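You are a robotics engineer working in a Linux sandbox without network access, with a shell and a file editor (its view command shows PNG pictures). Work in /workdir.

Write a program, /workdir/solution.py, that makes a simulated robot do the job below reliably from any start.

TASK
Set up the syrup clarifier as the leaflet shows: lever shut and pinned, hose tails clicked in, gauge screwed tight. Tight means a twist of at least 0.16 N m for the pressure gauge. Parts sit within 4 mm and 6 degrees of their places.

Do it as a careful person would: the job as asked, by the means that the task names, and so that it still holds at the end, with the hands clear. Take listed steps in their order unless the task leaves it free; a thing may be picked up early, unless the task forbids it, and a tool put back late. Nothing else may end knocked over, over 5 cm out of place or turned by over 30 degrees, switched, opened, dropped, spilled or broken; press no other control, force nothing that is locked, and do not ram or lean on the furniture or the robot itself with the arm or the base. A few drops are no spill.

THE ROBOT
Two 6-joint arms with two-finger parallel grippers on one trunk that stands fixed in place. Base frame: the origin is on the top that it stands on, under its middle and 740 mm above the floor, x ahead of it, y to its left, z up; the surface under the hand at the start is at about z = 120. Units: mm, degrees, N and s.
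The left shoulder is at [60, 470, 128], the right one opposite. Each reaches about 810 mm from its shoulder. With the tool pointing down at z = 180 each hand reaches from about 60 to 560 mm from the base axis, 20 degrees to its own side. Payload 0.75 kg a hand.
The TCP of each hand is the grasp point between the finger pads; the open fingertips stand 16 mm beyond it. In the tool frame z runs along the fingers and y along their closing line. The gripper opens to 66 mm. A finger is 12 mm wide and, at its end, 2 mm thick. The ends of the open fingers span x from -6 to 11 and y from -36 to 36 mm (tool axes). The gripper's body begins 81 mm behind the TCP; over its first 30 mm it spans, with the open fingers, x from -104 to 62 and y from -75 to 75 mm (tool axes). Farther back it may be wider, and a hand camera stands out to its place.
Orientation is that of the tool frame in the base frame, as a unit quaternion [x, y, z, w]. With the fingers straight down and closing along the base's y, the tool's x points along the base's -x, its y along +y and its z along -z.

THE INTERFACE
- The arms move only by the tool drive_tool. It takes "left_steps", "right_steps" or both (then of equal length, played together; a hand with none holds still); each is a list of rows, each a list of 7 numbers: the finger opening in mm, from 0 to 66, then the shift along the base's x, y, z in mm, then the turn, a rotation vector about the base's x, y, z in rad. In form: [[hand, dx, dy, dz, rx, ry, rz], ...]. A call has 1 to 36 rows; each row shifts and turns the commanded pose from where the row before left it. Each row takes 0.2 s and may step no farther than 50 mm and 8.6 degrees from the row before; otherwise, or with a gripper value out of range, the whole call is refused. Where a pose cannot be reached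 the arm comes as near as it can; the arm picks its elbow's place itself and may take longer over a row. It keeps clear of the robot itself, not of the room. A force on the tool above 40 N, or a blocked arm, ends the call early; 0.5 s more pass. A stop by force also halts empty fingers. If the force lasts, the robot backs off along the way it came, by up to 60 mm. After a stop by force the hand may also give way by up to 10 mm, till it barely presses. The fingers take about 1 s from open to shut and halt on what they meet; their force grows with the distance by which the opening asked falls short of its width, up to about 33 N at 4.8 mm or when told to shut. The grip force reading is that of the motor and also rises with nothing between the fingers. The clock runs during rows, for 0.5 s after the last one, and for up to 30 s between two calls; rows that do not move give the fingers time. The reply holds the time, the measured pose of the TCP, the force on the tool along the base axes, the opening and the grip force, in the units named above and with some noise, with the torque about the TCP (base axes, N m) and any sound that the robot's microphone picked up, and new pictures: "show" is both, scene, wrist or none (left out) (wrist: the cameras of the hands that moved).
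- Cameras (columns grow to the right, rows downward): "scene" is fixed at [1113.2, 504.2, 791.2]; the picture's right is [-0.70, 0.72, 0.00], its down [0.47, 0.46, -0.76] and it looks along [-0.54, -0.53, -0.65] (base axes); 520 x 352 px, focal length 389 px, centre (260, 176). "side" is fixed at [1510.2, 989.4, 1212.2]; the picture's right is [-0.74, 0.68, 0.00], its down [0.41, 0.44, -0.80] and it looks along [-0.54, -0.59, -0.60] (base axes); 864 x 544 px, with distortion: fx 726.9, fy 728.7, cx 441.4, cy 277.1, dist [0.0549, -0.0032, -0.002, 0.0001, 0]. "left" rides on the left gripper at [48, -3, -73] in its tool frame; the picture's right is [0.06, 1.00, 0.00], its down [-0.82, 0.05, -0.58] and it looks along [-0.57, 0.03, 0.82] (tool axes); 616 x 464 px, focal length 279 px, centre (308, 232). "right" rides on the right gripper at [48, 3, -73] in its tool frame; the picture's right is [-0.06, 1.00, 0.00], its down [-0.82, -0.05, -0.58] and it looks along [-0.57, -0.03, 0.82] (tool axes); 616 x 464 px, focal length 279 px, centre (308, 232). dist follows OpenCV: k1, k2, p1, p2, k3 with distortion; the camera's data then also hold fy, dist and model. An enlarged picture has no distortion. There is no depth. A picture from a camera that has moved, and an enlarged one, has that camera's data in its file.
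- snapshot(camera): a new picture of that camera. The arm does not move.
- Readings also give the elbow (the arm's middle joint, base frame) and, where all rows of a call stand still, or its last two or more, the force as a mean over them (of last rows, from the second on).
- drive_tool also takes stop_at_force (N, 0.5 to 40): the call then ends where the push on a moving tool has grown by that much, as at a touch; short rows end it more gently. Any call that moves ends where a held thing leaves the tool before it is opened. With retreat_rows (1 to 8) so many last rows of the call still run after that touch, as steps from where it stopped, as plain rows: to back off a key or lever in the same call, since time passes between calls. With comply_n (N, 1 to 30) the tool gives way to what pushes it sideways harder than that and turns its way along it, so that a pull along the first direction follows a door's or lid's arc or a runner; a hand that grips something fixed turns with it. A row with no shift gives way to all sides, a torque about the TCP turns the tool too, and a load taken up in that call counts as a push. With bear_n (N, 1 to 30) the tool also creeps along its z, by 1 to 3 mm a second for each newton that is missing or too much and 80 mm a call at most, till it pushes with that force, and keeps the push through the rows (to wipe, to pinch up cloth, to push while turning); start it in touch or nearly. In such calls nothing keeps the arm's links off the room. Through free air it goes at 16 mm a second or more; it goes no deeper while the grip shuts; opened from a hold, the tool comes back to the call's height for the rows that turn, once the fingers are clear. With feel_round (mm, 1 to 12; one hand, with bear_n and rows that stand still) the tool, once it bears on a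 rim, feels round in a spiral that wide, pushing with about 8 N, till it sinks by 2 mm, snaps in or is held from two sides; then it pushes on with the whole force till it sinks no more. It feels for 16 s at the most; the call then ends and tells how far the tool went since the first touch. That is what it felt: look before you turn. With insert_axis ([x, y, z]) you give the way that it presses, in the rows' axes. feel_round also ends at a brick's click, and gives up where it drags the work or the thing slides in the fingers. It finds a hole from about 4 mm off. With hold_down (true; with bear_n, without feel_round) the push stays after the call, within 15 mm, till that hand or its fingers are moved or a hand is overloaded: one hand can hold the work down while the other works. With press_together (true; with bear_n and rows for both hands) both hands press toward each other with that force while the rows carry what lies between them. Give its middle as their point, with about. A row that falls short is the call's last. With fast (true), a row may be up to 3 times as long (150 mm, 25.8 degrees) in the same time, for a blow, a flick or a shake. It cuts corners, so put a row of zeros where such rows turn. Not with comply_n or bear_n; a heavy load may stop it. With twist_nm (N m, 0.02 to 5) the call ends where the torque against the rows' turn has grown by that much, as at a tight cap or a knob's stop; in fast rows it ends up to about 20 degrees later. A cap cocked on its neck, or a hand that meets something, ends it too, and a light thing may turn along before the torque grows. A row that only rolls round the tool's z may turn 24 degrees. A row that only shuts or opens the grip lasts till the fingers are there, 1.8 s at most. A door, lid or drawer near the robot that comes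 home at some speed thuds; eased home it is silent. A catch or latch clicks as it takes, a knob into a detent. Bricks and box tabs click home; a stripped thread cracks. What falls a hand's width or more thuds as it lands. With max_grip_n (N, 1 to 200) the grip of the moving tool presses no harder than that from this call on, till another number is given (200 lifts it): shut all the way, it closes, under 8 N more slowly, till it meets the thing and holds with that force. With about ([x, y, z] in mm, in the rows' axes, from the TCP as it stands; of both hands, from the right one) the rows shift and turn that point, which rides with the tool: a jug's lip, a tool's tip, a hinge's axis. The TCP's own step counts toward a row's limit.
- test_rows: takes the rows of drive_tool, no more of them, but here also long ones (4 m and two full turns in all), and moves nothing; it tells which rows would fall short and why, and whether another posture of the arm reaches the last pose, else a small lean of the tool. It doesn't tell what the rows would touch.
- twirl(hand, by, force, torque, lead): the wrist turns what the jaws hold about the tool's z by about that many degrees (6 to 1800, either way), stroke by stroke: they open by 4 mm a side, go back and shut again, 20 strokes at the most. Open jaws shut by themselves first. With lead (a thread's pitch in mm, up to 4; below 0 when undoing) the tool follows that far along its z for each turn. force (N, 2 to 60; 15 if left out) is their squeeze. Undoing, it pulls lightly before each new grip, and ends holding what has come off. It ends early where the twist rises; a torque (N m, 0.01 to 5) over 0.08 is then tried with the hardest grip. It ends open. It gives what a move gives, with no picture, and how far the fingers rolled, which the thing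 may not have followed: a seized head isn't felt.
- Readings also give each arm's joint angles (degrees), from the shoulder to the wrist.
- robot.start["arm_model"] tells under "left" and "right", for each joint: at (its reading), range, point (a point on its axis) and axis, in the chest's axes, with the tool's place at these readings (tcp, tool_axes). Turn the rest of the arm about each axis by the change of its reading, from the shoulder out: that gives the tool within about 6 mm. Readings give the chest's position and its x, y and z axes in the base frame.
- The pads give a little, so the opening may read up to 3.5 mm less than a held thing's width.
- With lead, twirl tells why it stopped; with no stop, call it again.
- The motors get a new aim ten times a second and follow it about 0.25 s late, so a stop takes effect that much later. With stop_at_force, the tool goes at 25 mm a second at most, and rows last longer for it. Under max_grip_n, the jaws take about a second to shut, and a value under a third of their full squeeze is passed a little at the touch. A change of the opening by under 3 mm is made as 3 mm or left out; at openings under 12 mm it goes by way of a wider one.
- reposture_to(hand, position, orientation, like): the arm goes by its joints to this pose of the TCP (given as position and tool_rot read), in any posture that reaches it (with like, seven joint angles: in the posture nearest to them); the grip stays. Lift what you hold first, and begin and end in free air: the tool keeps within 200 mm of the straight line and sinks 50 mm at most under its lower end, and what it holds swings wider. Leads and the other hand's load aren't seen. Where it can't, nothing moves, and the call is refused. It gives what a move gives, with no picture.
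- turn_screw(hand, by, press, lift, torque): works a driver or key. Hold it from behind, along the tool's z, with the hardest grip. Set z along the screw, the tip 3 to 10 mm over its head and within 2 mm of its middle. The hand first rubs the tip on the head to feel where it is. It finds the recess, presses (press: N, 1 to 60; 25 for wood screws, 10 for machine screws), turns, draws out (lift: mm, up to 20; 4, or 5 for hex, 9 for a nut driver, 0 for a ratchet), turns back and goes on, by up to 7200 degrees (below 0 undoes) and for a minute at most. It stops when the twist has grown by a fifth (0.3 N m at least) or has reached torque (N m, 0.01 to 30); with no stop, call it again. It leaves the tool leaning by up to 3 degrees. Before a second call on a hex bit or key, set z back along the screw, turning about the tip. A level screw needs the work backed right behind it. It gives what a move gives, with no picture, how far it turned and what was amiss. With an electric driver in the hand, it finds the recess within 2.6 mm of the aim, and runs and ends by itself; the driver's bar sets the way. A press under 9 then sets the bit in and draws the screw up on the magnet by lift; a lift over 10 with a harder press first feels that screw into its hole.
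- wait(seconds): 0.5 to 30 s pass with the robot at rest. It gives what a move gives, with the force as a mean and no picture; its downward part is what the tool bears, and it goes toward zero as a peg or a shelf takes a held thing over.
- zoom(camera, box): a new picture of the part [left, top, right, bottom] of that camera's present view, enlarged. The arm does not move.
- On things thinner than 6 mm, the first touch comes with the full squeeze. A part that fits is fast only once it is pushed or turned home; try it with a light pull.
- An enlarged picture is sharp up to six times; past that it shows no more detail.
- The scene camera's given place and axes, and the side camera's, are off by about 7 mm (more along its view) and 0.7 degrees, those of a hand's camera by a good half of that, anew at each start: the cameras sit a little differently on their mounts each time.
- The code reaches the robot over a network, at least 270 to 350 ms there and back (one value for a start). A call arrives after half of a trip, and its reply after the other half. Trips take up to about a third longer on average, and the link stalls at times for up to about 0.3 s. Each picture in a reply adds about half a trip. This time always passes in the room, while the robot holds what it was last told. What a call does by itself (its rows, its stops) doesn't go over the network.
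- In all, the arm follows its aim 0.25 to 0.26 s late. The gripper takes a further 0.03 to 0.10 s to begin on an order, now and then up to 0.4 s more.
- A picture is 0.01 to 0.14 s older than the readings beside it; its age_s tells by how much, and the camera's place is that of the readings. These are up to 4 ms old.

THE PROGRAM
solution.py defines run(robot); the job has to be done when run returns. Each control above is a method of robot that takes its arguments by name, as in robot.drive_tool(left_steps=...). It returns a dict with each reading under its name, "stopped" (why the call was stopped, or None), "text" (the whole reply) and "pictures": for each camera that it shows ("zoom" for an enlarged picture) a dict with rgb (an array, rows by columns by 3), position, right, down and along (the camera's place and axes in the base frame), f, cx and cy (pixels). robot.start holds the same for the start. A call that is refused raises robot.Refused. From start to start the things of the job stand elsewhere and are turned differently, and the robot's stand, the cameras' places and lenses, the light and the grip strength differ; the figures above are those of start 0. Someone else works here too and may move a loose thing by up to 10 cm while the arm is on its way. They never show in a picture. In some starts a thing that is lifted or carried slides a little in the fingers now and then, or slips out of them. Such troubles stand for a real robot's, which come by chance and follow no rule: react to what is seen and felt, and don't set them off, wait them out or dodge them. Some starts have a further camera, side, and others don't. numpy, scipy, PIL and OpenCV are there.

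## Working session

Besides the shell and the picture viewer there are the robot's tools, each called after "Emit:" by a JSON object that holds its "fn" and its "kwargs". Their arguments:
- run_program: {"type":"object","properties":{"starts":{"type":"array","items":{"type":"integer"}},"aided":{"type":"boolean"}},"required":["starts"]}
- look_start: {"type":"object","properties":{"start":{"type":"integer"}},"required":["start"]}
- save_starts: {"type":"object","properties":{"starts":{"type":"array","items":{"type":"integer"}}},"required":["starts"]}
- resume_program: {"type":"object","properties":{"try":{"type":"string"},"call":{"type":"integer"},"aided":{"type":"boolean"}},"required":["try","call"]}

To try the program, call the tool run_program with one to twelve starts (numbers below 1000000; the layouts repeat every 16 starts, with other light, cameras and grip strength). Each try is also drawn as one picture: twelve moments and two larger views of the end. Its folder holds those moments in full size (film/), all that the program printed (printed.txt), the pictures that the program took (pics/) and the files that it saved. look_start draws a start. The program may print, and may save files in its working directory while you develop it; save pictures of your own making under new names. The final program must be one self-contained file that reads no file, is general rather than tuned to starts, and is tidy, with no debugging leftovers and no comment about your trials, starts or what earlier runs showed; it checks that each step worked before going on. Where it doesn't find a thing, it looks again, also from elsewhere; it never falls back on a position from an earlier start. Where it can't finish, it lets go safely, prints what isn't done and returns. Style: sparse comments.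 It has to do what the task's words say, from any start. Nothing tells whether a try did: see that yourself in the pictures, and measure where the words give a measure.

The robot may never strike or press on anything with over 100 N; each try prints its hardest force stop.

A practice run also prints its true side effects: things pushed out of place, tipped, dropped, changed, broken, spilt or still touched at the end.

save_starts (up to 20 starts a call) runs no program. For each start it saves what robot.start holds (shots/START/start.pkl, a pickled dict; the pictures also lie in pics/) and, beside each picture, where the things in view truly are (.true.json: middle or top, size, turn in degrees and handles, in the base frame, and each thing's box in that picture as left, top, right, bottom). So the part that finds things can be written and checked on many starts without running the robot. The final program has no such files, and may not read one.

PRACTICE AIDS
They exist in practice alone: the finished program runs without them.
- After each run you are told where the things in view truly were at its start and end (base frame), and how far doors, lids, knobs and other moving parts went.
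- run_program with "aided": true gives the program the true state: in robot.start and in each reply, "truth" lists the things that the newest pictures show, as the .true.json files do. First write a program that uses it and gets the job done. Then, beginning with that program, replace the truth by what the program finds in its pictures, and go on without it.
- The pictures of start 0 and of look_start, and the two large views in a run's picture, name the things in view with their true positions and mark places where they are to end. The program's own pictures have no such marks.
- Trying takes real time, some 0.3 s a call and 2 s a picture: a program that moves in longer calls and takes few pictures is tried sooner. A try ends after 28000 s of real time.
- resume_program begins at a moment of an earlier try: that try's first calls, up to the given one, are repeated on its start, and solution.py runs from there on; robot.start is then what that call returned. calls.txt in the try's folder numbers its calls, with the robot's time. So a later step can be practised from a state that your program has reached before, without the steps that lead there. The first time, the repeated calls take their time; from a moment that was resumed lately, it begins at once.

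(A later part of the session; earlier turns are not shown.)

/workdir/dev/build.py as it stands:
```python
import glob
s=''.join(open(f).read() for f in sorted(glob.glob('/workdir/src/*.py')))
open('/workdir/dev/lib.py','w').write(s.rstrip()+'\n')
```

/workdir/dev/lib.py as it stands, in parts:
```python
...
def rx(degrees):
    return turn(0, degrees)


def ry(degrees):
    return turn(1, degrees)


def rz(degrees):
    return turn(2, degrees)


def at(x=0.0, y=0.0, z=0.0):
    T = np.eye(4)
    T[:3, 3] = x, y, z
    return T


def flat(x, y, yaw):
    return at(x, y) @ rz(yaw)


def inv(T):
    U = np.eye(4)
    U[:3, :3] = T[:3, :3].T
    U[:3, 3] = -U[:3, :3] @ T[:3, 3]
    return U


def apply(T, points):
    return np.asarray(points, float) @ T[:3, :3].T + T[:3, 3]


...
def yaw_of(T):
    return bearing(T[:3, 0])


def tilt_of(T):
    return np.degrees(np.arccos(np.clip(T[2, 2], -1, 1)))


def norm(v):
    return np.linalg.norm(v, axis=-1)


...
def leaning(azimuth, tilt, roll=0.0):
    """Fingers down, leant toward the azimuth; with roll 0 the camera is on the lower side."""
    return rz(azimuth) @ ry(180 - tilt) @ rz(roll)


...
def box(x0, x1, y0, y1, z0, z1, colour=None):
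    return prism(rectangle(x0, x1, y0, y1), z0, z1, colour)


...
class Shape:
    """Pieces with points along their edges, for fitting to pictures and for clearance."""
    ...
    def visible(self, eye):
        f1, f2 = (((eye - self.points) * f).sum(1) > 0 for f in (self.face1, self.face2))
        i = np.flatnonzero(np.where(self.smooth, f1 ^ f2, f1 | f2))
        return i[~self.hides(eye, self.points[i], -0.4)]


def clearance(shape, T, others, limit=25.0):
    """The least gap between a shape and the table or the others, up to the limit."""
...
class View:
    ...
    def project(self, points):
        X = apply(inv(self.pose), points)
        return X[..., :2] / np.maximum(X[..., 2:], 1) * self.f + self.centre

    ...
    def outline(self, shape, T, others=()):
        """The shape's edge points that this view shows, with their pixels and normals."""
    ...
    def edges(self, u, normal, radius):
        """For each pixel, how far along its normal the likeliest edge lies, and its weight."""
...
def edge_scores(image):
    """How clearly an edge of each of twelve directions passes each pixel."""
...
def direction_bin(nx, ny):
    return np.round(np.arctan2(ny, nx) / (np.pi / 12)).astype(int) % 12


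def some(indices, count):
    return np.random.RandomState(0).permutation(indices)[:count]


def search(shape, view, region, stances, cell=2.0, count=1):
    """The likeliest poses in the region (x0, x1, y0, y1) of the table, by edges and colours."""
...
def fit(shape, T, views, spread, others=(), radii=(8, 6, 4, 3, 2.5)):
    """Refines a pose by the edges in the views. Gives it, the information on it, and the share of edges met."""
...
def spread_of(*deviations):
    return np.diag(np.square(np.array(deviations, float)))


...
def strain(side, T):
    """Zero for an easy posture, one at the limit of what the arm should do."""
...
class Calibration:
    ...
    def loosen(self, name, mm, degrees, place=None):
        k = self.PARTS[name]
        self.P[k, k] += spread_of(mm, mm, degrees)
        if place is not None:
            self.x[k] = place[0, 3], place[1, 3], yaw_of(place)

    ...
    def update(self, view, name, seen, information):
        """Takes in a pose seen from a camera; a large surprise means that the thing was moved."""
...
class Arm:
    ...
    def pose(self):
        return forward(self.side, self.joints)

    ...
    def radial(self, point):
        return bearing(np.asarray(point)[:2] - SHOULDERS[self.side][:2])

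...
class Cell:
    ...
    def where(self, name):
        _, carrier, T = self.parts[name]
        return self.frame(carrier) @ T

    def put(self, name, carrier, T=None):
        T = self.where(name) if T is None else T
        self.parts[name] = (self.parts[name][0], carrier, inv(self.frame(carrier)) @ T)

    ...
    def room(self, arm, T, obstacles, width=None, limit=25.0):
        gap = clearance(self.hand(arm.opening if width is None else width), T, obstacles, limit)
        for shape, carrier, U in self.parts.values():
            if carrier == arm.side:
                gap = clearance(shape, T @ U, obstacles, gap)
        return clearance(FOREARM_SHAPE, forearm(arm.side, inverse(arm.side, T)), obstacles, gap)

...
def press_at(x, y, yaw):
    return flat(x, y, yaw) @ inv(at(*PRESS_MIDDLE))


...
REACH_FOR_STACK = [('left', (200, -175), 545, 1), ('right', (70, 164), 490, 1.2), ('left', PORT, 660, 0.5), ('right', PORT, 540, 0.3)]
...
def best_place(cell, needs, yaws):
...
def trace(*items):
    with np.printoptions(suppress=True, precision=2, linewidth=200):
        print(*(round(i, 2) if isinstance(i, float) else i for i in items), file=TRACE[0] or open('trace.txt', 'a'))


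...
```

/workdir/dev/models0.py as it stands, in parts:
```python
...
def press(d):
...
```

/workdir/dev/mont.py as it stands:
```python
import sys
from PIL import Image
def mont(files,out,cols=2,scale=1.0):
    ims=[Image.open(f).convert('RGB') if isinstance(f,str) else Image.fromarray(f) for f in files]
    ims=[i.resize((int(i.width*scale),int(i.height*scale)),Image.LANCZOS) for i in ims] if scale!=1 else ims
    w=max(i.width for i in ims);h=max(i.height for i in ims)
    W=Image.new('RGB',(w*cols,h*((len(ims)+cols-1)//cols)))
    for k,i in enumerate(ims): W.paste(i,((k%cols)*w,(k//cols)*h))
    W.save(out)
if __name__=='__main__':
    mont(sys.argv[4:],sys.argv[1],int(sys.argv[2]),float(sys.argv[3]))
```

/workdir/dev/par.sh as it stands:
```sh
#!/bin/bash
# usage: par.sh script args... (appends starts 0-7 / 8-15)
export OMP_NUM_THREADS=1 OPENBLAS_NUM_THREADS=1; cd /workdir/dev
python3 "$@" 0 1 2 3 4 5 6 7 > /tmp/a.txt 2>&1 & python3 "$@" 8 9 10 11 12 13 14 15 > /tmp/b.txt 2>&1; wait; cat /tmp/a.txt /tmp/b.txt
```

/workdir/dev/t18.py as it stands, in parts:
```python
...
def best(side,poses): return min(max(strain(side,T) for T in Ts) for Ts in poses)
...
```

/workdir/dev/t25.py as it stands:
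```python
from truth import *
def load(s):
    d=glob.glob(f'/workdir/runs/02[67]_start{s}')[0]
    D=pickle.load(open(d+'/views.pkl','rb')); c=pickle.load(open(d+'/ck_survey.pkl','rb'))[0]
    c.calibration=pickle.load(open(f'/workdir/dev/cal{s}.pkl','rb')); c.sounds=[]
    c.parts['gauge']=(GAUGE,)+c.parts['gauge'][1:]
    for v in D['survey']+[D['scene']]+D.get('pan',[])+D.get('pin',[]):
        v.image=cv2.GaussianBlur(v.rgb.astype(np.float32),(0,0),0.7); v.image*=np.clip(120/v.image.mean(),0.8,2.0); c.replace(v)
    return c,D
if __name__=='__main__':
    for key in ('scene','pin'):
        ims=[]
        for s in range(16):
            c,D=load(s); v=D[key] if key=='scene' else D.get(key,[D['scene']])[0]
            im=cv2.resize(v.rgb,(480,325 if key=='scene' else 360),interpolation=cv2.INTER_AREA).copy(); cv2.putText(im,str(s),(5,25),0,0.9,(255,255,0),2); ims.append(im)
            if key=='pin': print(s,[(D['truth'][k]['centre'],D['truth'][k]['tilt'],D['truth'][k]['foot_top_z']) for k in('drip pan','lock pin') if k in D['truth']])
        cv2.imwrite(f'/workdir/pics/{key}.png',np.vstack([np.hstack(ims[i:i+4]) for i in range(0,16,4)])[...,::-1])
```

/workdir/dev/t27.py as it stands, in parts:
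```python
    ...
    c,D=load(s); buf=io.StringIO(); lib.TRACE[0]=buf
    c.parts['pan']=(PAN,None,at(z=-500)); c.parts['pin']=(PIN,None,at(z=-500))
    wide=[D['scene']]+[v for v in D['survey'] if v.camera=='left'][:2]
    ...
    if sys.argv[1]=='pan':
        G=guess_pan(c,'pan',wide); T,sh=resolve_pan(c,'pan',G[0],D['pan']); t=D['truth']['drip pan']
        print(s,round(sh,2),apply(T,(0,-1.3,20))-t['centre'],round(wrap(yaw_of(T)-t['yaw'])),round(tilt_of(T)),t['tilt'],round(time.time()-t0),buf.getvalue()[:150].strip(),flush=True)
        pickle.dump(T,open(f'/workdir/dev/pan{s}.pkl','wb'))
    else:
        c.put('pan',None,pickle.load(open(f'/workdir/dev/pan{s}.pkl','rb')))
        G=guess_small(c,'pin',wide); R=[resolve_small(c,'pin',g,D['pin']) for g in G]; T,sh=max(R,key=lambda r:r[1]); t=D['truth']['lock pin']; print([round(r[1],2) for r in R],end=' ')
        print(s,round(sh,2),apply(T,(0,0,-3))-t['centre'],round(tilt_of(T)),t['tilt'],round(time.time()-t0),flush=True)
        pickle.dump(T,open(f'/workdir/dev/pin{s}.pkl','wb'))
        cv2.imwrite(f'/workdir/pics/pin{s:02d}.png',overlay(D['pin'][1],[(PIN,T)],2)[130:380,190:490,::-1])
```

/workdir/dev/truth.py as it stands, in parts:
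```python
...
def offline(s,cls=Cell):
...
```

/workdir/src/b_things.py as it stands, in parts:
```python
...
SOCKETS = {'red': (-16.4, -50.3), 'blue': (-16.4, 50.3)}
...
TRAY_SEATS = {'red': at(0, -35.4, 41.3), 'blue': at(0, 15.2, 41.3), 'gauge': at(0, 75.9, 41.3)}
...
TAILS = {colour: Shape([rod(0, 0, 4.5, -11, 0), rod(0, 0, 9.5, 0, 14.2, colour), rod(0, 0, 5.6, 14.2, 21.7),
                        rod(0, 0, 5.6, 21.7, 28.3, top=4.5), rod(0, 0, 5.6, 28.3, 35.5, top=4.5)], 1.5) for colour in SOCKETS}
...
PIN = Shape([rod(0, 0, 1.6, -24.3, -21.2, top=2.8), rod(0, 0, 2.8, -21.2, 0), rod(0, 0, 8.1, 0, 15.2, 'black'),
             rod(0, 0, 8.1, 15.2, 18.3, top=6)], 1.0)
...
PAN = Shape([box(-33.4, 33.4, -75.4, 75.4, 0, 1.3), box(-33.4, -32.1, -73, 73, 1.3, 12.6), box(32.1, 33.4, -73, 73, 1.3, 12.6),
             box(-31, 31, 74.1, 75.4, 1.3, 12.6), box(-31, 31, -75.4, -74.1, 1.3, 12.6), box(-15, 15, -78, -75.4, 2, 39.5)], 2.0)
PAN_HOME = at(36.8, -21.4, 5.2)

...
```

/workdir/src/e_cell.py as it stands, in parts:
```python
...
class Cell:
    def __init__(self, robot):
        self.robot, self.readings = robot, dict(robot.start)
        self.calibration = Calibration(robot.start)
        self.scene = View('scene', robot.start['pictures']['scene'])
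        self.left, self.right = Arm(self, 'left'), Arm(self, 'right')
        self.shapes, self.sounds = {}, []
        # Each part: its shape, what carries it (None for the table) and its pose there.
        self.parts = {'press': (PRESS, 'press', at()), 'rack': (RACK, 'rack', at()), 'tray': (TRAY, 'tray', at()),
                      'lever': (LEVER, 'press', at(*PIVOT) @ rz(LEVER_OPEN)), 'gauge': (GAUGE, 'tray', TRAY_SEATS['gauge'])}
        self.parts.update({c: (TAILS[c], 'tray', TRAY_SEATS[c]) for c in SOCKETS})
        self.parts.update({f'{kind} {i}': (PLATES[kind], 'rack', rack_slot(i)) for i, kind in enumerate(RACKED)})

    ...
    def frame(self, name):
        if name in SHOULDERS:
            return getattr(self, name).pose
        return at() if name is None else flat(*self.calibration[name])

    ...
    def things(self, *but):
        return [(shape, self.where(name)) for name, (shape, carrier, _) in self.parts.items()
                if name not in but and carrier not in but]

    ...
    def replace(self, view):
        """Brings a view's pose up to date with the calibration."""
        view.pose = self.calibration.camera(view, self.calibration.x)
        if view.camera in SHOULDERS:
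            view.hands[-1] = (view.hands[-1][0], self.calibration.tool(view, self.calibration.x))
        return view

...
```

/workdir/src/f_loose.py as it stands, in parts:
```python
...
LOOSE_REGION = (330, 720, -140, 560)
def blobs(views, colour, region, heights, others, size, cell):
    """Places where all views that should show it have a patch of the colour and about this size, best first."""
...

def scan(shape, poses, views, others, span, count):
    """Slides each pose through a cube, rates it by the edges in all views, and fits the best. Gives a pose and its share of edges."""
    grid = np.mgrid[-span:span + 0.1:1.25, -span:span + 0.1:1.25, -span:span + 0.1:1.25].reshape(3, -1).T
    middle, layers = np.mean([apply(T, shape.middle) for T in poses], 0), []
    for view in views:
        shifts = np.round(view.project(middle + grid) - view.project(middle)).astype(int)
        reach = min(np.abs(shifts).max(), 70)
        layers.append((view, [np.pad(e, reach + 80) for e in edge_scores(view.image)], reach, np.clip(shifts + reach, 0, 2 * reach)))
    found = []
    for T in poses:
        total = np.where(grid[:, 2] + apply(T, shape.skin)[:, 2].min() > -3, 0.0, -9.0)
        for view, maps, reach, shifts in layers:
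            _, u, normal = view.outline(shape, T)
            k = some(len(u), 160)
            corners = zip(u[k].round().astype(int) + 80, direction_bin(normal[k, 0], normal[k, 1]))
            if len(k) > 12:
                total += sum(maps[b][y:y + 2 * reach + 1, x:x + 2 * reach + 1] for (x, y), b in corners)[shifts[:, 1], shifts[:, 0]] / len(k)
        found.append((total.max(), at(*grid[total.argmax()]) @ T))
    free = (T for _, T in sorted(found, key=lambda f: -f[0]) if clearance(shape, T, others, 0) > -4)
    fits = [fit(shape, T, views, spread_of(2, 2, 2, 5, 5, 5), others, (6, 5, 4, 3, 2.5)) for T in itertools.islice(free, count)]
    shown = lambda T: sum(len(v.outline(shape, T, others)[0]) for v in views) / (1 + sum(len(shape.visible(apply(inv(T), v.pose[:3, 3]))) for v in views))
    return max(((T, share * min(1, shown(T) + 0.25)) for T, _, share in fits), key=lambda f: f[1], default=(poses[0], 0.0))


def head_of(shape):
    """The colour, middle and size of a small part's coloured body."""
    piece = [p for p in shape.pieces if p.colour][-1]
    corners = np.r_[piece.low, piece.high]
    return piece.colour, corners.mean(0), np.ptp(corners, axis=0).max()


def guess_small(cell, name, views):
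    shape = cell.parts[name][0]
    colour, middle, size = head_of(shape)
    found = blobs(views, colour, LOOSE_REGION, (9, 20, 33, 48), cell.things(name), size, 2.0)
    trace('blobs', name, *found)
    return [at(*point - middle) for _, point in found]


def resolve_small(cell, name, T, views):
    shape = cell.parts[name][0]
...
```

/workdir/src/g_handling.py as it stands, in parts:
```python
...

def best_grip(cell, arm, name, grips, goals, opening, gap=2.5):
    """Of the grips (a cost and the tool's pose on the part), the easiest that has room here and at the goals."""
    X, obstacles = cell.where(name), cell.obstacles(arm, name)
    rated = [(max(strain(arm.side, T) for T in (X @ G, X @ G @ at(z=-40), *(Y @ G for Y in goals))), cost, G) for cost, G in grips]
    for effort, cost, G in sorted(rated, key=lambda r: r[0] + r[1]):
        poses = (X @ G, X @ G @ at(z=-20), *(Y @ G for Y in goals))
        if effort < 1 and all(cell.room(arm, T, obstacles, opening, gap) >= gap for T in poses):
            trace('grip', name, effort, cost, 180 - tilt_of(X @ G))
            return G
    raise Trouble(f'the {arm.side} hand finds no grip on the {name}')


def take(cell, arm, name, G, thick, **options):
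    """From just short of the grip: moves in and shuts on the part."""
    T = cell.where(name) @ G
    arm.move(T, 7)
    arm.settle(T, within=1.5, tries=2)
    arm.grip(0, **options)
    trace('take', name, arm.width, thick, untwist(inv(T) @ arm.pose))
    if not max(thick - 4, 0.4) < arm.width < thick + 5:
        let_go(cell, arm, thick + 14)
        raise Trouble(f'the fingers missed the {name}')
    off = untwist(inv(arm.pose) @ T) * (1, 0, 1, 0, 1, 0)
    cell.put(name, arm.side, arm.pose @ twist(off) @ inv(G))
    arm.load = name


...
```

```bash
cd /workdir; python3 - <<'E'
import re
p='src/b_things.py'; s=open(p).read()
s=s.replace("""PAN_HOME = at(36.8, -21.4, 5.2)""","""PAN_TAB = Shape([box(-15, 15, -78, -75.4, 12.6, 39.5)], 1.0)
PAN_HOME = at(36.8, -21.4, 5.2)""")
open(p,'w').write(s)
p='src/e_cell.py'; s=open(p).read()
s=s.replace("""        self.parts.update({c: (TAILS[c], 'tray', TRAY_SEATS[c]) for c in SOCKETS})
""","""        self.parts.update({c: (TAILS[c], 'tray', TRAY_SEATS[c]) for c in SOCKETS}, pan=(PAN, 'lost', at()), pin=(PIN, 'lost', at()))
""")
s=s.replace("""        return at() if name is None else flat(*self.calibration[name])""","""        return at() if name in (None, 'lost') else flat(*self.calibration[name])""")
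s=s.replace("""                if name not in but and carrier not in but]""","""                if name not in but and carrier not in (*but, 'lost')]""")
open(p,'w').write(s)
p='src/f_loose.py'; s=open(p).read()
i=s.index('def guess_small')
s=s[:i]+'''def guess_small(cell, name, views, region=LOOSE_REGION, heights=(9, 20, 33, 48), grain=2.0):
    colour, middle, size = head_of(cell.parts[name][0])
    found = blobs(views, colour, region, heights, cell.things(name), size, grain)
    trace('blobs', name, *found)
    return [at(*point - middle) for _, point in found]


def resolve_small(cell, name, T, views):
    shape = cell.parts[name][0]
    middle = head_of(shape)[1]
    x, y, _ = apply(T, middle)
    turns = [rz(yaw) for yaw in range(0, 180, 15)] + [rz(yaw) @ ry(tilt) for yaw in range(0, 360, 8) for tilt in (70, 80, 90, 100, 110)]
    found = [scan(shape, [at(*apply(guess, middle)) @ U @ at(*-middle) for U in turns], views, cell.things(name), 10, 8)
             for guess in guess_small(cell, name, views, (x - 50, x + 50, y - 50, y + 50), range(8, 58, 5), 1.0)]
    trace('  resolved', *(np.r_[share, apply(U, middle), tilt_of(U)] for U, share in found))
    return max(found, key=lambda f: f[1], default=(T, 0.0))


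def guess_pan(cell, name, views):
    others = cell.things(name) + [(Shape([box(-90, 138, -95, 70, 0, 60)], 10), cell.frame('press'))]
    stances = [rz(yaw) @ U for yaw in range(0, 360, 7) for U in (at(), at(z=11), at(z=9) @ ry(14), at(z=9) @ ry(-14))]
    starts = [T for view in views for _, T in search(PAN, view, LOOSE_REGION, stances, 3.0, 6) if clearance(PAN, T, others, 0) > -9]
    found = []
    for T, _, share in sorted((fit(PAN, T, views, spread_of(4, 4, 4, 5, 10, 4), cell.things(name)) for T in starts), key=lambda f: -f[2]):
        if share > 0.3 and all(norm(T[:3, 3] - U[:3, 3]) > 20 for U in found):
            found.append(T)
            trace('pan guess', share, T[:3, 3])
    return found[:3]


def resolve_pan(cell, name, T, views):
    turns = itertools.product((-4, -2, 0, 2, 4, 176, 178, 180, 182, 184), (-8, -4, 0, 4, 8), (-18, -12, -6, 0, 6, 12, 18))
    others = cell.things(name)
    T, _ = scan(PAN, [at(*T[:3, 3]) @ rz(yaw_of(T) + a) @ rx(b) @ ry(c) for a, b, c in turns], views, others, 15, 8)
    ends = [fit(PAN, T @ rz(a), views, spread_of(2, 2, 2, 2, 3, 2), others) for a in (0, 180)]
    tabs = [fit(PAN_TAB, U, views, spread_of(1, 1, 1, 1, 1, 0.3), others + [(PAN, U)], (5, 3, 2.5))[2] for U, _, _ in ends]
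    trace('  tabs', tabs, [e[2] for e in ends])
    T, _, share = ends[int(np.argmax(tabs))]
    return T, share * (max(tabs) > 0.3)
'''
open(p,'w').write(s)
p='dev/t27.py'; s=open(p).read()
s=s.replace("c.parts['pan']=(PAN,None,at(z=-500)); c.parts['pin']=(PIN,None,at(z=-500))","c.parts['pan']=(PAN,'lost',at()); c.parts['pin']=(PIN,'lost',at())")
s=s.replace("G=guess_pan(c,'pan',wide); T,sh=resolve_pan(c,'pan',G[0],D['pan']); t=D['truth']['drip pan']","G=guess_pan(c,'pan',wide); t=D['truth']['drip pan']; k=int(np.argmin([norm(g[:2,3]-t['centre'][:2]) for g in G])); T,sh=resolve_pan(c,'pan',G[k],D['pan']); print(k,end=' ')")
s=s.replace("buf.getvalue()[:150].strip()","buf.getvalue().split('tabs')[1].strip()")
s=s.replace("""G=guess_small(c,'pin',wide); R=[resolve_small(c,'pin',g,D['pin']) for g in G]; T,sh=max(R,key=lambda r:r[1]); t=D['truth']['lock pin']; print([round(r[1],2) for r in R],end=' ')""",
"""G=guess_small(c,'pin',wide); t=D['truth']['lock pin']; d=[norm(g[:2,3]-t['centre'][:2]) for g in G]; k=int(np.argmin(d)); T,sh=resolve_small(c,'pin',G[k],D['pin']); print(k,round(d[k]),end=' ')""")
s=s.replace("t['tilt'],round(time.time()-t0),flush=True)","t['tilt'],round(time.time()-t0),buf.getvalue().split('resolved')[1].strip(),flush=True)")
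open(p,'w').write(s)
E
python3 dev/build.py; dev/par.sh t27.py pan; dev/par.sh t27.py pin
```

```text
0 0 0.76 [ 2.89 -3.98  1.14] 0 1 0 10 [0.7333333333333333, 0.30132450331125826] [0.7620253164556962, 0.6826544021024967]
0 1 0.53 [-1.95  7.02  0.4 ] 0 4 0 9 [0.02092050209205021, 0.4158730158730159] [0.49194729136163984, 0.5283875851627555]
1 2 0.53 [12.49  1.76  6.17] 0 9 0 9 [0.11702127659574468, 0.30120481927710846] [0.5362517099863201, 0.5290498974709501]
0 3 0.62 [1.97 4.1  0.79] 0 7 8 9 [0.7606060606060606, 0.18461538461538463] [0.6204620462046204, 0.5661411925976696]
0 4 0.63 [8.54 1.37 2.48] 0 0 0 9 [0.55, 0.0650887573964497] [0.6284953395472703, 0.5906666666666667]
0 5 0.68 [ 1.06 -5.19  0.18] 0 8 7 9 [0.686046511627907, 0.19444444444444445] [0.6829913964262078, 0.6235534377127298]
0 6 0.69 [ 2.37 -4.67  0.6 ] -2 2 0 8 [0.636963696369637, 0.014388489208633094] [0.6902097902097902, 0.6080055210489993]
0 7 0.58 [-1.98  2.8   0.77] 1 17 17 9 [0.5986159169550173, 0.036458333333333336] [0.5777488614183475, 0.5261121856866537]
0 8 0.73 [-3.88  4.71  0.23] 0 14 15 9 [0.5951219512195122, 0.28888888888888886] [0.7320916905444126, 0.6400273224043715]
0 9 0.66 [ 1.6  -5.71  1.29] 0 1 0 9 [0.5194444444444445, 0.12121212121212122] [0.6569200779727096, 0.5985824742268041]
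0 10 0.74 [-4.32  1.42  0.97] 0 2 0 10 [0.6830985915492958, 0.4337748344370861] [0.7370990237099023, 0.7124227865477007]
0 11 0.7 [ 0.72 -5.04  2.01] -1 14 14 9 [0.6492890995260664, 0.2801724137931034] [0.6952702702702702, 0.6331444759206799]
0 12 0.68 [0.74 2.51 0.18] 0 1 0 9 [0.27483443708609273, 0.8438818565400844] [0.6480406386066764, 0.6824372759856631]
0 13 0.76 [-4.94  1.8   0.33] 0 11 11 8 [0.7061611374407583, 0.18055555555555555] [0.7612809315866085, 0.6761245674740485]
0 14 0.67 [ 3.52 -3.91 -1.2 ] -1 0 0 10 [0.7722222222222223, 0.27960526315789475] [0.6692415730337079, 0.595648912228057]
0 15 0.71 [ 8.7  -7.26  1.52] 0 18 19 9 [0.6216216216216216, 0.39166666666666666] [0.712606139777923, 0.6705276705276705]
1 14 0 0.38 [-2.46 -0.56 14.84] 69 90 6 [  0.28 635.32 347.42  22.06  88.98] [  0.38 609.78 364.22  37.6   69.24] [  0.31 595.55 363.32  61.8   92.49]
0 37 1 0.73 [-4.46  7.45 -1.81] 101 102 6 [  0.73 687.74 358.43   8.16 101.05] [  0.31 670.92 369.33  13.75  71.1 ] [  0.18 635.87 394.6   60.73  72.37]
0 15 2 0.78 [10.1  -0.17  0.1 ] 112 111 6 [  0.78 610.7  283.65  10.17 111.79] [  0.3  591.53 292.77  28.47  69.06] [  0.25 596.09 276.65  33.47  70.28]
0 20 3 0.73 [2.38 3.09 0.69] 91 90 6 [  0.73 536.72 147.1   19.54  90.83] [  0.4  580.12 140.13  25.59  96.55] [  0.25 576.4  111.89  17.64 110.15]
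0 8 4 0.84 [7.34 1.52 2.06] 0 0 6 [  0.84 644.25 346.52  33.66   0.48] [  0.29 668.28 346.25   5.71  93.29] [  0.23 625.79 345.8   55.33   1.16]
0 13 5 0.71 [ 2.24 -3.87 -1.01] 90 90 7 [  0.71 391.48 275.22  17.93  90.33] [  0.27 370.95 270.79  52.48 109.03] [  0.21 412.85 236.01  33.74  91.56]
1 6 6 0.37 [ -2.99 -19.98   0.72] 70 0 6 [  0.26 500.89 123.53  15.61  98.16] [  0.37 544.73 179.64  25.26  70.5 ] [  0.27 543.31 136.57  24.2  108.87]
1 10 7 0.57 [-2.69  3.32  0.22] 85 90 6 [  0.3  457.2  372.56   7.83 109.53] [  0.29 437.18 375.42   7.22  91.02] [  0.57 475.73 382.03   9.06  85.46]
0 8 8 0.83 [-6.17  5.41 -1.18] 0 0 6 [  0.83 665.86 353.34  30.42   0.4 ] [  0.24 630.93 344.87  61.69  80.36] [  0.18 641.51 354.75  38.    70.62]
0 10 9 0.86 [ 1.88 -6.24  1.17] 1 0 6 [  0.86 647.76 303.78  32.77   0.63] [  0.23 660.27 291.23   4.09  89.27] [  0.23 634.22 318.08  54.51  68.06]
0 6 10 0.39 [11.95 -6.36  4.18] 91 90 6 [  0.39 518.68 346.5   23.05  90.7 ] [  0.37 508.03 368.07  53.9    2.12] [  0.37 518.43 381.44  43.5  109.24]
0 9 11 0.8 [ 1.71 -4.25  0.49] 1 0 6 [  0.8  446.61 337.78  32.09   0.57] [  0.27 453.18 375.76  15.36 106.37] [  0.28 483.86 351.37  46.53 110.85]
0 6 12 0.9 [ 1.67  3.2  -0.59] 0 0 6 [  0.35 599.03 235.53  28.61 100.01] [  0.9  596.6  238.24  31.01   0.45] [  0.26 556.58 193.99  62.    88.91]
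0 19 13 0.71 [-4.49  2.26 -0.65] 89 90 6 [  0.71 642.2  357.73   7.45  89.45] [  0.24 625.42 369.65  35.99  67.3 ] [  0.18 622.12 319.3   51.43  69.46]
0 5 14 0.78 [ 2.74 -2.86 -0.28] 0 0 6 [  0.78 451.77 196.11  31.32   0.24] [  0.28 446.73 215.25  61.3   71.67] [  0.17 438.17 140.83  60.72 113.44]
1 22 15 0.77 [11.92 -7.27 -1.31] 90 90 6 [  0.41 515.92 333.95  39.83  84.8 ] [  0.77 523.68 319.87  17.75  89.69] [  0.35 503.91 316.95  27.01  77.82]
```

```bash
cd /workdir; cat > dev/t28.py <<'E'
from t25 import *
rows=[]
for s in (0,6,10):
    c,D=load(s); t=D['truth']['lock pin']; ims=[]
    for v in D['pin']:
        im=v.rgb.copy(); u=v.project(np.array(t['centre'],float)); cv2.circle(im,tuple(u.round().astype(int)),3,(255,0,255),-1); ims.append(im)
    rows.append(np.hstack(ims))
cv2.imwrite('/workdir/pics/a.png',np.vstack(rows)[...,::-1])
E
cd dev; python3 t28.py
```

```text
(no output)
```

View /workdir/pics/a.png

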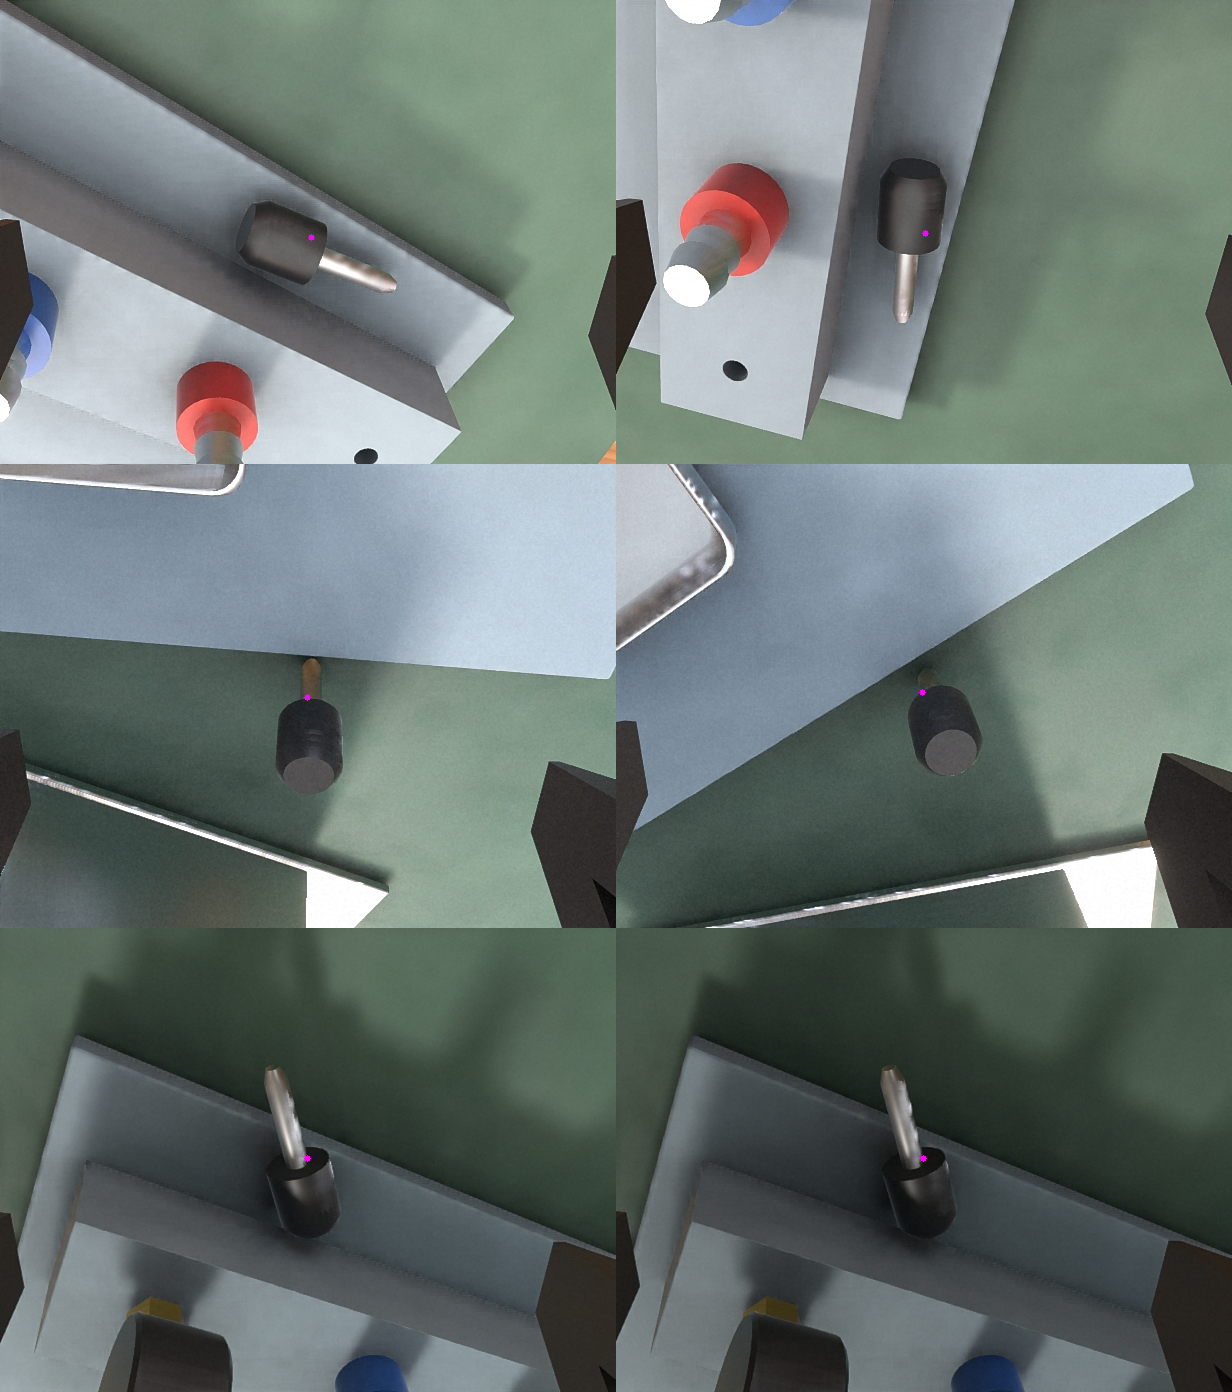

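```bash
cd /workdir; python3 - <<'E'
p='src/f_loose.py'; s=open(p).read()
i=s.index('def scan'); j=s.index('def guess_pan')
s=s[:i]+'''def scan(shape, poses, views, others, span, count):
    """Slides each pose through a cube, rates it by the edges in all views, and fits the best. Gives a pose and its share of edges."""
    grid = np.mgrid[-span:span + 0.1:1.25, -span:span + 0.1:1.25, -span:span + 0.1:1.25].reshape(3, -1).T
    middle, layers = np.mean([apply(T, shape.middle) for T in poses], 0), []
    grid = grid[grid[:, 2] + middle[2] > -5]
    for view in views:
        shifts = np.round(view.project(middle + grid) - view.project(middle)).astype(int)
        reach = min(np.abs(shifts).max(), 90)
        layers.append((view, [np.pad(e, reach + 80) for e in edge_scores(view.image)], reach, np.clip(shifts + reach, 0, 2 * reach)))
    found = []
    for T in poses:
        total = np.where(grid[:, 2] + apply(T, shape.skin)[:, 2].min() > -3, 0.0, -9.0)
        for view, maps, reach, shifts in layers:
            _, u, normal = view.outline(shape, T)
            k = some(len(u), 160)
            corners = zip(u[k].round().astype(int) + 80, direction_bin(normal[k, 0], normal[k, 1]))
            if len(k) > 12:
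                total += sum(maps[b][y:y + 2 * reach + 1, x:x + 2 * reach + 1] for (x, y), b in corners)[shifts[:, 1], shifts[:, 0]] / len(k)
        found.append((total.max(), at(*grid[total.argmax()]) @ T))
    resting = (T for _, T in sorted(found, key=lambda f: -f[0]) if -5 < clearance(shape, T, others, 9) < 8)
    fits = [fit(shape, T, views, spread_of(2, 2, 2, 5, 5, 5), others, (6, 5, 4, 3, 2.5)) for T in itertools.islice(resting, count)]
    shown = lambda T: sum(len(v.outline(shape, T, others)[0]) for v in views) / (1 + sum(len(shape.visible(apply(inv(T), v.pose[:3, 3]))) for v in views))
    return max(((T, share * min(1, shown(T) + 0.25)) for T, _, share in fits), key=lambda f: f[1], default=(poses[0], 0.0))


def head_of(shape):
    """The colour, middle and size of a small part's coloured body."""
    piece = [p for p in shape.pieces if p.colour][-1]
    corners = np.r_[piece.low, piece.high]
    return piece.colour, corners.mean(0), np.ptp(corners, axis=0).max()


def guess_small(cell, name, views):
    colour, middle, size = head_of(cell.parts[name][0])
    found = blobs(views, colour, LOOSE_REGION, (9, 20, 33, 48), cell.things(name), size, 2.0)
    trace('blobs', name, *found)
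    return [at(*point - middle) for _, point in found]


def resolve_small(cell, name, T, views):
    shape = cell.parts[name][0]
    middle = head_of(shape)[1]
    turns = [rz(yaw) for yaw in range(0, 180, 15)] + [rz(yaw) @ ry(tilt) for yaw in range(0, 360, 8) for tilt in (70, 80, 90, 100, 110)]
    return scan(shape, [at(*apply(T, middle)) @ U @ at(*-middle) for U in turns], views, cell.things(name), 28, 10)


'''+s[j:]
open(p,'w').write(s)
p='dev/t27.py'; s=open(p).read()
s=s.replace(",buf.getvalue().split('resolved')[1].strip(),flush=True)",",flush=True)")
open(p,'w').write(s)
E
python3 dev/build.py; dev/par.sh t27.py pin
```

```text
1 14 0 0.72 [ 5.03 -4.84 -1.16] 89 90 4
0 37 1 0.21 [-18.42   1.35  29.49] 109 102 4
0 15 2 0.78 [10.1  -0.17  0.11] 112 111 4
0 20 3 0.72 [2.31 3.1  0.83] 91 90 4
0 8 4 0.84 [7.29 1.53 2.13] 0 0 4
0 13 5 0.72 [ 2.11 -3.88 -0.63] 92 90 4
1 6 6 0.73 [ 1.1  -6.24  0.  ] 1 0 4
1 10 7 0.55 [-2.64  3.24  0.17] 86 90 4
0 8 8 0.83 [-6.18  5.42 -1.15] 0 0 4
0 10 9 0.85 [ 1.87 -6.23  1.15] 1 0 4
0 6 10 0.63 [-4.52  2.34  3.04] 91 90 4
0 9 11 0.8 [ 1.74 -4.27  0.41] 1 0 4
0 6 12 0.9 [ 2.04  2.73 -1.26] 0 0 4
0 19 13 0.71 [-4.51  2.26 -0.61] 89 90 4
0 5 14 0.78 [ 2.75 -2.84 -0.4 ] 0 0 4
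1 22 15 0.76 [11.67 -6.94 -0.65] 92 90 4
```

```bash
cd /workdir; python3 - <<'E'
p='src/g_handling.py'; s=open(p).read()
i=s.index('def best_grip'); j=s.index('def take')
s=s[:i]+'''def plan(cell, arm, name, grips, routes, opening, gap=1.5):
    """The easiest of the grips (cost, tool pose on the part) with one of its routes (cost, poses of the part), or None."""
    X, obstacles, options = cell.where(name), cell.obstacles(arm, name), []
    for i, (cost, G) in enumerate(grips):
        here = max(strain(arm.side, T) for T in (X @ G, X @ G @ at(z=-40), at(z=30) @ X @ G))
        for extra, route in routes(G) if here < 1 else ():
            there = max(strain(arm.side, Y @ G) for Y in route)
            if there < 1:
                options.append((cost + extra + 0.6 * here + there, i, G, route))
    free, cramped = lambda poses: all(cell.room(arm, T, obstacles, opening, gap) >= gap for T in poses), set()
    for cost, i, G, route in sorted(options, key=lambda o: o[0]):
        if i in cramped or not free(X @ G @ at(z=z) for z in (0, -20, -40)):
            cramped.add(i)
        elif free([Y @ G for Y in route[::-1]] + [route[-1] @ G @ at(z=-25)]):
            trace('plan', name, cost, 'tilts', 180 - tilt_of(X @ G), 180 - tilt_of(route[-1] @ G), 'grip', G[:3, 3], G[:3, 2], 'to', route[-1][:3, 3])
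            return G, route
    return None


'''+s[j:]
open(p,'w').write(s)
E
cat > src/g_pan.py <<'E'
# ---------------------------------------------------------------- the drip pan

TAB_GRIPS = [(abs(tilt - 35) / 200 + roll / 900, at(0, -76.7, 27) @ leaning(azimuth, tilt, roll) @ at(z=-8))
             for azimuth in (0, 180) for tilt in range(0, 66, 5) for roll in (0, 180)]
WALL_GRIPS = [(0.6 + abs(y + 10) / 100 + tilt / 200 + roll / 900,
               at(x, y, 3.5 + 8.5 * np.sin(np.radians(tilt)) * (0.2 if roll else 1)) @ leaning(azimuth, tilt, roll) @ at(z=-16))
              for x in (-32.7, 32.7) for y in (-45, -10, 25) for azimuth in (-90, 90) for tilt in range(0, 51, 10) for roll in (0, 180)]


def pan_at(cell, x, y, z, yaw=0):
    """The pan's pose with the middle of its nose at this point of the press."""
    return cell.frame('press') @ at(x, y, z) @ rz(yaw) @ at(y=-75.4)


def pan_routes(cell):
    return [((10 - end) / 60 + yaw / 300 + (down + 45) / 50,
             [pan_at(cell, 42, -92, 125, yaw), pan_at(cell, 42, -92, 22, yaw), pan_at(cell, 39, down, 15), pan_at(cell, 37, end, 5.2)])
            for yaw in (15, 30, 45) for down in (-45, -30) for end in (10, 0, -10, -20)]
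E
python3 dev/build.py; cat > dev/t29.py <<'E'
from truth import *
for s in map(int,sys.argv[1:]):
    c=offline(s); t0=time.time()
    c.parts['pan']=(PAN,None,pickle.load(open(f'/workdir/dev/pan{s}.pkl','rb')))
    c.parts['pin']=(PIN,None,pickle.load(open(f'/workdir/dev/pin{s}.pkl','rb')))
    print('start',s)
    T=c.frame('tray')
    rests=[]
    for y in (20,70,120):
        p=apply(T,(140,y,0))
        for a in (-30,0,30):
            Y=at(*p)@rz(c.left.radial(p)+180+a)
            if clearance(PAN,Y,c.things('pan'))>15: rests.append((abs(a)/100,[at(z=40)@Y,Y]))
    r=plan(c,c.left,'pan',TAB_GRIPS+WALL_GRIPS,lambda G:rests,14)
    if not r: print('NO STAGING'); continue
    c.put('pan',None,r[1][-1])
    goal=best_place(c,REACH_FOR_STACK,range(100,131,3)); c.calibration.loosen('press',0,0,press_at(*goal)); c.put('pin','lost')
    R=pan_routes(c)
    r=plan(c,c.left,'pan',TAB_GRIPS,lambda G:R,10)
    if not r: print('NO ROUTE',goal); continue
    print('   ',goal,[apply(inv(c.frame('press'))@Y,(0,75.4,0)).round().tolist() for Y in r[1]],round(yaw_of(inv(c.frame('press'))@r[1][0])),[round(strain('left',Y@r[0]),2) for Y in r[1]],round(time.time()-t0,1))
E
dev/par.sh t29.py
```

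```text
start 0
NO STAGING
start 1
NO STAGING
start 2
NO STAGING
start 3
NO STAGING
start 4
NO STAGING
start 5
NO STAGING
start 6
NO STAGING
start 7
NO STAGING
start 8
NO STAGING
start 9
NO STAGING
start 10
NO STAGING
start 11
NO STAGING
start 12
NO STAGING
start 13
NO STAGING
start 14
NO STAGING
start 15
NO STAGING
```

```bash
cd /workdir; sed -i 's/if clearance(PAN,Y,c.things/if clearance(PAN,at(z=16)@Y,[(a_,at(z=16)@b_) for a_,b_ in c.things/; s/(.pan.))>15/("pan")])>15/' dev/t29.py; grep -n clearance dev/t29.py; dev/par.sh t29.py
```

```text
13:            if clearance(PAN,at(z=16)@Y,[(a_,at(z=16)@b_) for a_,b_ in c.things("pan")])>15: rests.append((abs(a)/100,[at(z=40)@Y,Y]))
start 0
plan pan 0.65 tilts 9.73 10.0 grip [32.7  -7.22 20.73] [ 0.   -0.17 -0.98] to [588.74 476.34   0.  ]
plan pan 1.41 tilts 55.0 55.0 grip [  6.55 -76.7   31.59] [-0.82  0.   -0.57] to [531.45  37.62   5.2 ]
    [478.   2. 112.] [[42.0, -92.0, 125.0], [42.0, -92.0, 22.0], [39.0, -45.0, 15.0], [37.0, -0.0, 5.0]] 15 [np.float64(0.29), 0, np.float64(0.49), 0] 0.2
start 1
plan pan 0.07 tilts 15.71 20.0 grip [  2.74 -76.7   34.52] [-0.34  0.   -0.94] to [533.16 485.51   0.  ]
plan pan 0.99 tilts 35.0 35.0 grip [  4.59 -76.7   33.55] [-0.57  0.   -0.82] to [471.18  45.87   5.2 ]
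    [427.  14. 112.] [[42.0, -92.0, 125.0], [42.0, -92.0, 22.0], [39.0, -45.0, 15.0], [37.0, 10.0, 5.0]] 30 [0, 0, np.float64(0.33), 0] 0.3
start 2
plan pan 0.07 tilts 11.34 20.0 grip [  2.74 -76.7   34.52] [-0.34  0.   -0.94] to [470.99 474.61   0.  ]
plan pan 1.0 tilts 55.0 55.0 grip [  6.55 -76.7   31.59] [-0.82  0.   -0.57] to [497.24  34.77   5.2 ]
    [442.   2. 109.] [[42.0, -92.0, 125.0], [42.0, -92.0, 22.0], [39.0, -45.0, 15.0], [37.0, 0.0, 5.0]] 15 [0, 0, np.float64(0.09), 0] 0.3
start 3
plan pan 1.03 tilts 43.25 50.0 grip [32.7   2.26 20.3 ] [ 0.   -0.77 -0.64] to [438.16 401.35   0.  ]
plan pan 1.34 tilts 50.0 50.0 grip [  6.13 -76.7   32.14] [-0.77  0.   -0.64] to [546.88  -0.05   5.2 ]
    [502. -46. 124.] [[42.0, -92.0, 125.0], [42.0, -92.0, 22.0], [39.0, -45.0, 15.0], [37.0, 0.0, 5.0]] 15 [np.float64(0.23), np.float64(0.52), np.float64(0.47), np.float64(0.17)] 0.2
start 4
plan pan 0.07 tilts 19.5 20.0 grip [  2.74 -76.7   34.52] [-0.34  0.   -0.94] to [544.27 442.95   0.  ]
plan pan 1.16 tilts 55.0 55.0 grip [  6.55 -76.7   31.59] [-0.82  0.   -0.57] to [516.45  31.62   5.2 ]
    [463.  -4. 112.] [[42.0, -92.0, 125.0], [42.0, -92.0, 22.0], [39.0, -45.0, 15.0], [37.0, -0.0, 5.0]] 15 [np.float64(0.05), np.float64(0.11), np.float64(0.25), 0] 0.2
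start 5
plan pan 0.7 tilts 13.44 20.0 grip [-32.7   -4.53  21.44] [ 0.   -0.34 -0.94] to [435.31 519.56   0.  ]
plan pan 0.82 tilts 50.0 50.0 grip [  6.13 -76.7   32.14] [-0.77  0.   -0.64] to [482.24  37.77   5.2 ]
    [427.   5. 109.] [[42.0, -92.0, 125.0], [42.0, -92.0, 22.0], [39.0, -45.0, 15.0], [37.0, -0.0, 5.0]] 15 [0, 0, 0, 0] 0.2
start 6
plan pan 0.07 tilts 18.34 20.0 grip [  2.74 -76.7   34.52] [-0.34  0.   -0.94] to [486.23 486.86   0.  ]
plan pan 0.86 tilts 50.0 50.0 grip [  6.13 -76.7   32.14] [-0.77  0.   -0.64] to [485.24  37.77   5.2 ]
    [430.   5. 109.] [[42.0, -92.0, 125.0], [42.0, -92.0, 22.0], [39.0, -45.0, 15.0], [37.0, 0.0, 5.0]] 15 [0, 0, np.float64(0.02), 0] 0.3
start 7
plan pan 0.34 tilts 23.43 40.0 grip [ -5.14 -76.7   33.13] [ 0.64  0.   -0.77] to [380.39 448.19   0.  ]
NO ROUTE [493.  14. 112.]
start 8
plan pan 0.75 tilts 15.98 30.0 grip [ -4.   -76.7   33.93] [ 0.5   0.   -0.87] to [432.05 438.25   0.  ]
plan pan 1.19 tilts 50.0 50.0 grip [  6.13 -76.7   32.14] [-0.77  0.   -0.64] to [500.24  31.77   5.2 ]
    [445.  -1. 109.] [[42.0, -92.0, 125.0], [42.0, -92.0, 22.0], [39.0, -45.0, 15.0], [37.0, 0.0, 5.0]] 15 [np.float64(0.26), 0, np.float64(0.36), 0] 0.2
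start 9
plan pan 0.07 tilts 20.5 20.0 grip [  2.74 -76.7   34.52] [-0.34  0.   -0.94] to [518.79 476.8    0.  ]
NO ROUTE [484.  11. 112.]
start 10
plan pan 0.95 tilts 10.47 10.0 grip [-32.7   -7.22  20.73] [ 0.   -0.17 -0.98] to [464.62 465.64   0.  ]
plan pan 0.75 tilts 60.0 60.0 grip [  6.93 -76.7   31.  ] [-0.87  0.   -0.5 ] to [512.24  31.77   5.2 ]
    [457.  -1. 109.] [[42.0, -92.0, 125.0], [42.0, -92.0, 22.0], [39.0, -45.0, 15.0], [37.0, 0.0, 5.0]] 15 [0, 0, np.float64(0.25), 0] 0.3
start 11
plan pan 0.8 tilts 42.74 40.0 grip [32.7   0.28 21.22] [ 0.   -0.64 -0.77] to [542.03 476.36   0.  ]
plan pan 1.3 tilts 55.0 55.0 grip [  6.55 -76.7   31.59] [-0.82  0.   -0.57] to [531.45  49.62   5.2 ]
    [478.  14. 112.] [[42.0, -92.0, 125.0], [42.0, -92.0, 22.0], [39.0, -45.0, 15.0], [37.0, 0.0, 5.0]] 15 [np.float64(0.2), 0, np.float64(0.39), 0] 0.2
start 12
plan pan 0.24 tilts 20.77 20.0 grip [  2.74 -76.7   34.52] [-0.34  0.   -0.94] to [512.6  534.17   0.  ]
NO ROUTE [508.   5. 118.]
start 13
plan pan 0.2 tilts 24.6 35.0 grip [ -4.59 -76.7   33.55] [ 0.57  0.   -0.82] to [396.63 520.32   0.  ]
plan pan 0.89 tilts 30.0 30.0 grip [  4.   -76.7   33.93] [-0.5   0.   -0.87] to [537.17 102.96   5.2 ]
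    [505.  59. 130.] [[42.0, -92.0, 125.0], [42.0, -92.0, 22.0], [39.0, -45.0, 15.0], [37.0, 10.0, 5.0]] 30 [0, 0, np.float64(0.24), 0] 0.3
start 14
plan pan 0.39 tilts 19.65 20.0 grip [  2.74 -76.7   34.52] [-0.34  0.   -0.94] to [501.12 494.51   0.  ]
plan pan 0.88 tilts 50.0 50.0 grip [  6.13 -76.7   32.14] [-0.77  0.   -0.64] to [453.88  28.83   5.2 ]
    [397.  -1. 106.] [[42.0, -92.0, 125.0], [42.0, -92.0, 22.0], [39.0, -45.0, 15.0], [37.0, 0.0, 5.0]] 15 [0, 0, 0, 0] 0.3
start 15
plan pan 0.91 tilts 52.21 50.0 grip [-32.7  -22.26  20.3 ] [ 0.    0.77 -0.64] to [491.73 429.17   0.  ]
plan pan 1.39 tilts 50.0 50.0 grip [  6.13 -76.7   32.14] [-0.77  0.   -0.64] to [506.24  25.77   5.2 ]
    [451.  -7. 109.] [[42.0, -92.0, 125.0], [42.0, -92.0, 22.0], [39.0, -45.0, 15.0], [37.0, 0.0, 5.0]] 15 [np.float64(0.43), np.float64(0.01), np.float64(0.53), 0] 0.2
```

```bash
cd /workdir; cat > dev/t30.py <<'E'
from truth import *
for s in map(int,sys.argv[1:]):
    c=offline(s)
    goal=best_place(c,REACH_FOR_STACK,range(100,131,3)); c.calibration.loosen('press',0,0,press_at(*goal))
    print(s,goal)
    ob=c.obstacles(c.left)
    for tilt in (35,45,55,65):
        G=at(0,-76.7,27)@leaning(180,tilt)@at(z=-8)
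        for yaw in (15,30,45):
            R=[pan_at(c,42,-92,125,yaw),pan_at(c,42,-92,22,yaw),pan_at(c,39,-45,15),pan_at(c,39,-30,15),pan_at(c,37,-10,5.2)]
            print('  ',tilt,yaw,np.array([strain('left',Y@G) for Y in R]),np.array([c.room(c.left,Y@G,ob,10) for Y in R]))
E
cd dev; python3 t30.py 9 12
```

```text
9 [484.  11. 112.]
   35 15 [1.54 1.02 1.42 1.21 0.95] [25.  25.  25.  25.  19.1]
   35 30 [0.56 0.   1.42 1.21 0.95] [25.   22.99 25.   25.   19.1 ]
   35 45 [0.   0.   1.42 1.21 0.95] [25.  21.6 25.  25.  19.1]
   45 15 [0.9  0.45 0.93 0.72 0.44] [25.  25.  25.  25.  19.1]
   45 30 [0.   0.4  0.93 0.72 0.44] [25.  25.  25.  25.  19.1]
   45 45 [0.   0.97 0.93 0.72 0.44] [25.   16.87 25.   25.   19.1 ]
   55 15 [0.34 0.   0.53 0.31 0.06] [25.   24.68 17.15 17.88 14.99]
   55 30 [0.46 1.05 0.53 0.31 0.06] [25.   25.   17.15 17.88 14.99]
   55 45 [1.04 1.58 0.53 0.31 0.06] [25.   16.65 17.15 17.88 14.99]
   65 15 [0.   0.13 0.36 0.2  0.1 ] [25.    8.59  5.98  7.8   3.6 ]
   65 30 [0.97 0.72 0.36 0.2  0.1 ] [25.    6.26  5.98  7.8   3.6 ]
   65 45 [1.5  1.25 0.36 0.2  0.1 ] [25.   11.75  5.98  7.8   3.6 ]
12 [508.   5. 118.]
   35 15 [1.48 0.96 1.43 1.24 1.01] [25.  25.  25.  25.  19.1]
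   35 30 [0.54 0.   1.43 1.24 1.01] [25.  25.  25.  25.  19.1]
   35 45 [0.   0.   1.43 1.24 1.01] [25.   23.14 25.   25.   19.1 ]
   45 15 [0.82 0.36 0.9  0.71 0.47] [25.  25.  25.  25.  19.1]
   45 30 [0.   0.55 0.9  0.71 0.47] [25.  25.  25.  25.  19.1]
   45 45 [0.   0.82 0.9  0.71 0.47] [25.   16.87 25.   25.   19.1 ]
   55 15 [0.23 0.23 0.47 0.27 0.06] [25.   23.72 25.   25.   19.1 ]
   55 30 [0.67 1.39 0.47 0.27 0.06] [25.   22.26 25.   25.   19.1 ]
   55 45 [0.83 1.25 0.47 0.27 0.06] [25.   16.65 25.   25.   19.1 ]
   65 15 [0.16 0.3  0.3  0.16 0.13] [25.   12.4  17.44 17.44  7.64]
   65 30 [1.36 0.98 0.3  0.16 0.13] [25.   10.93 17.44 17.44  7.64]
   65 45 [1.14 0.97 0.3  0.16 0.13] [25.   10.59 17.44 17.44  7.64]
```

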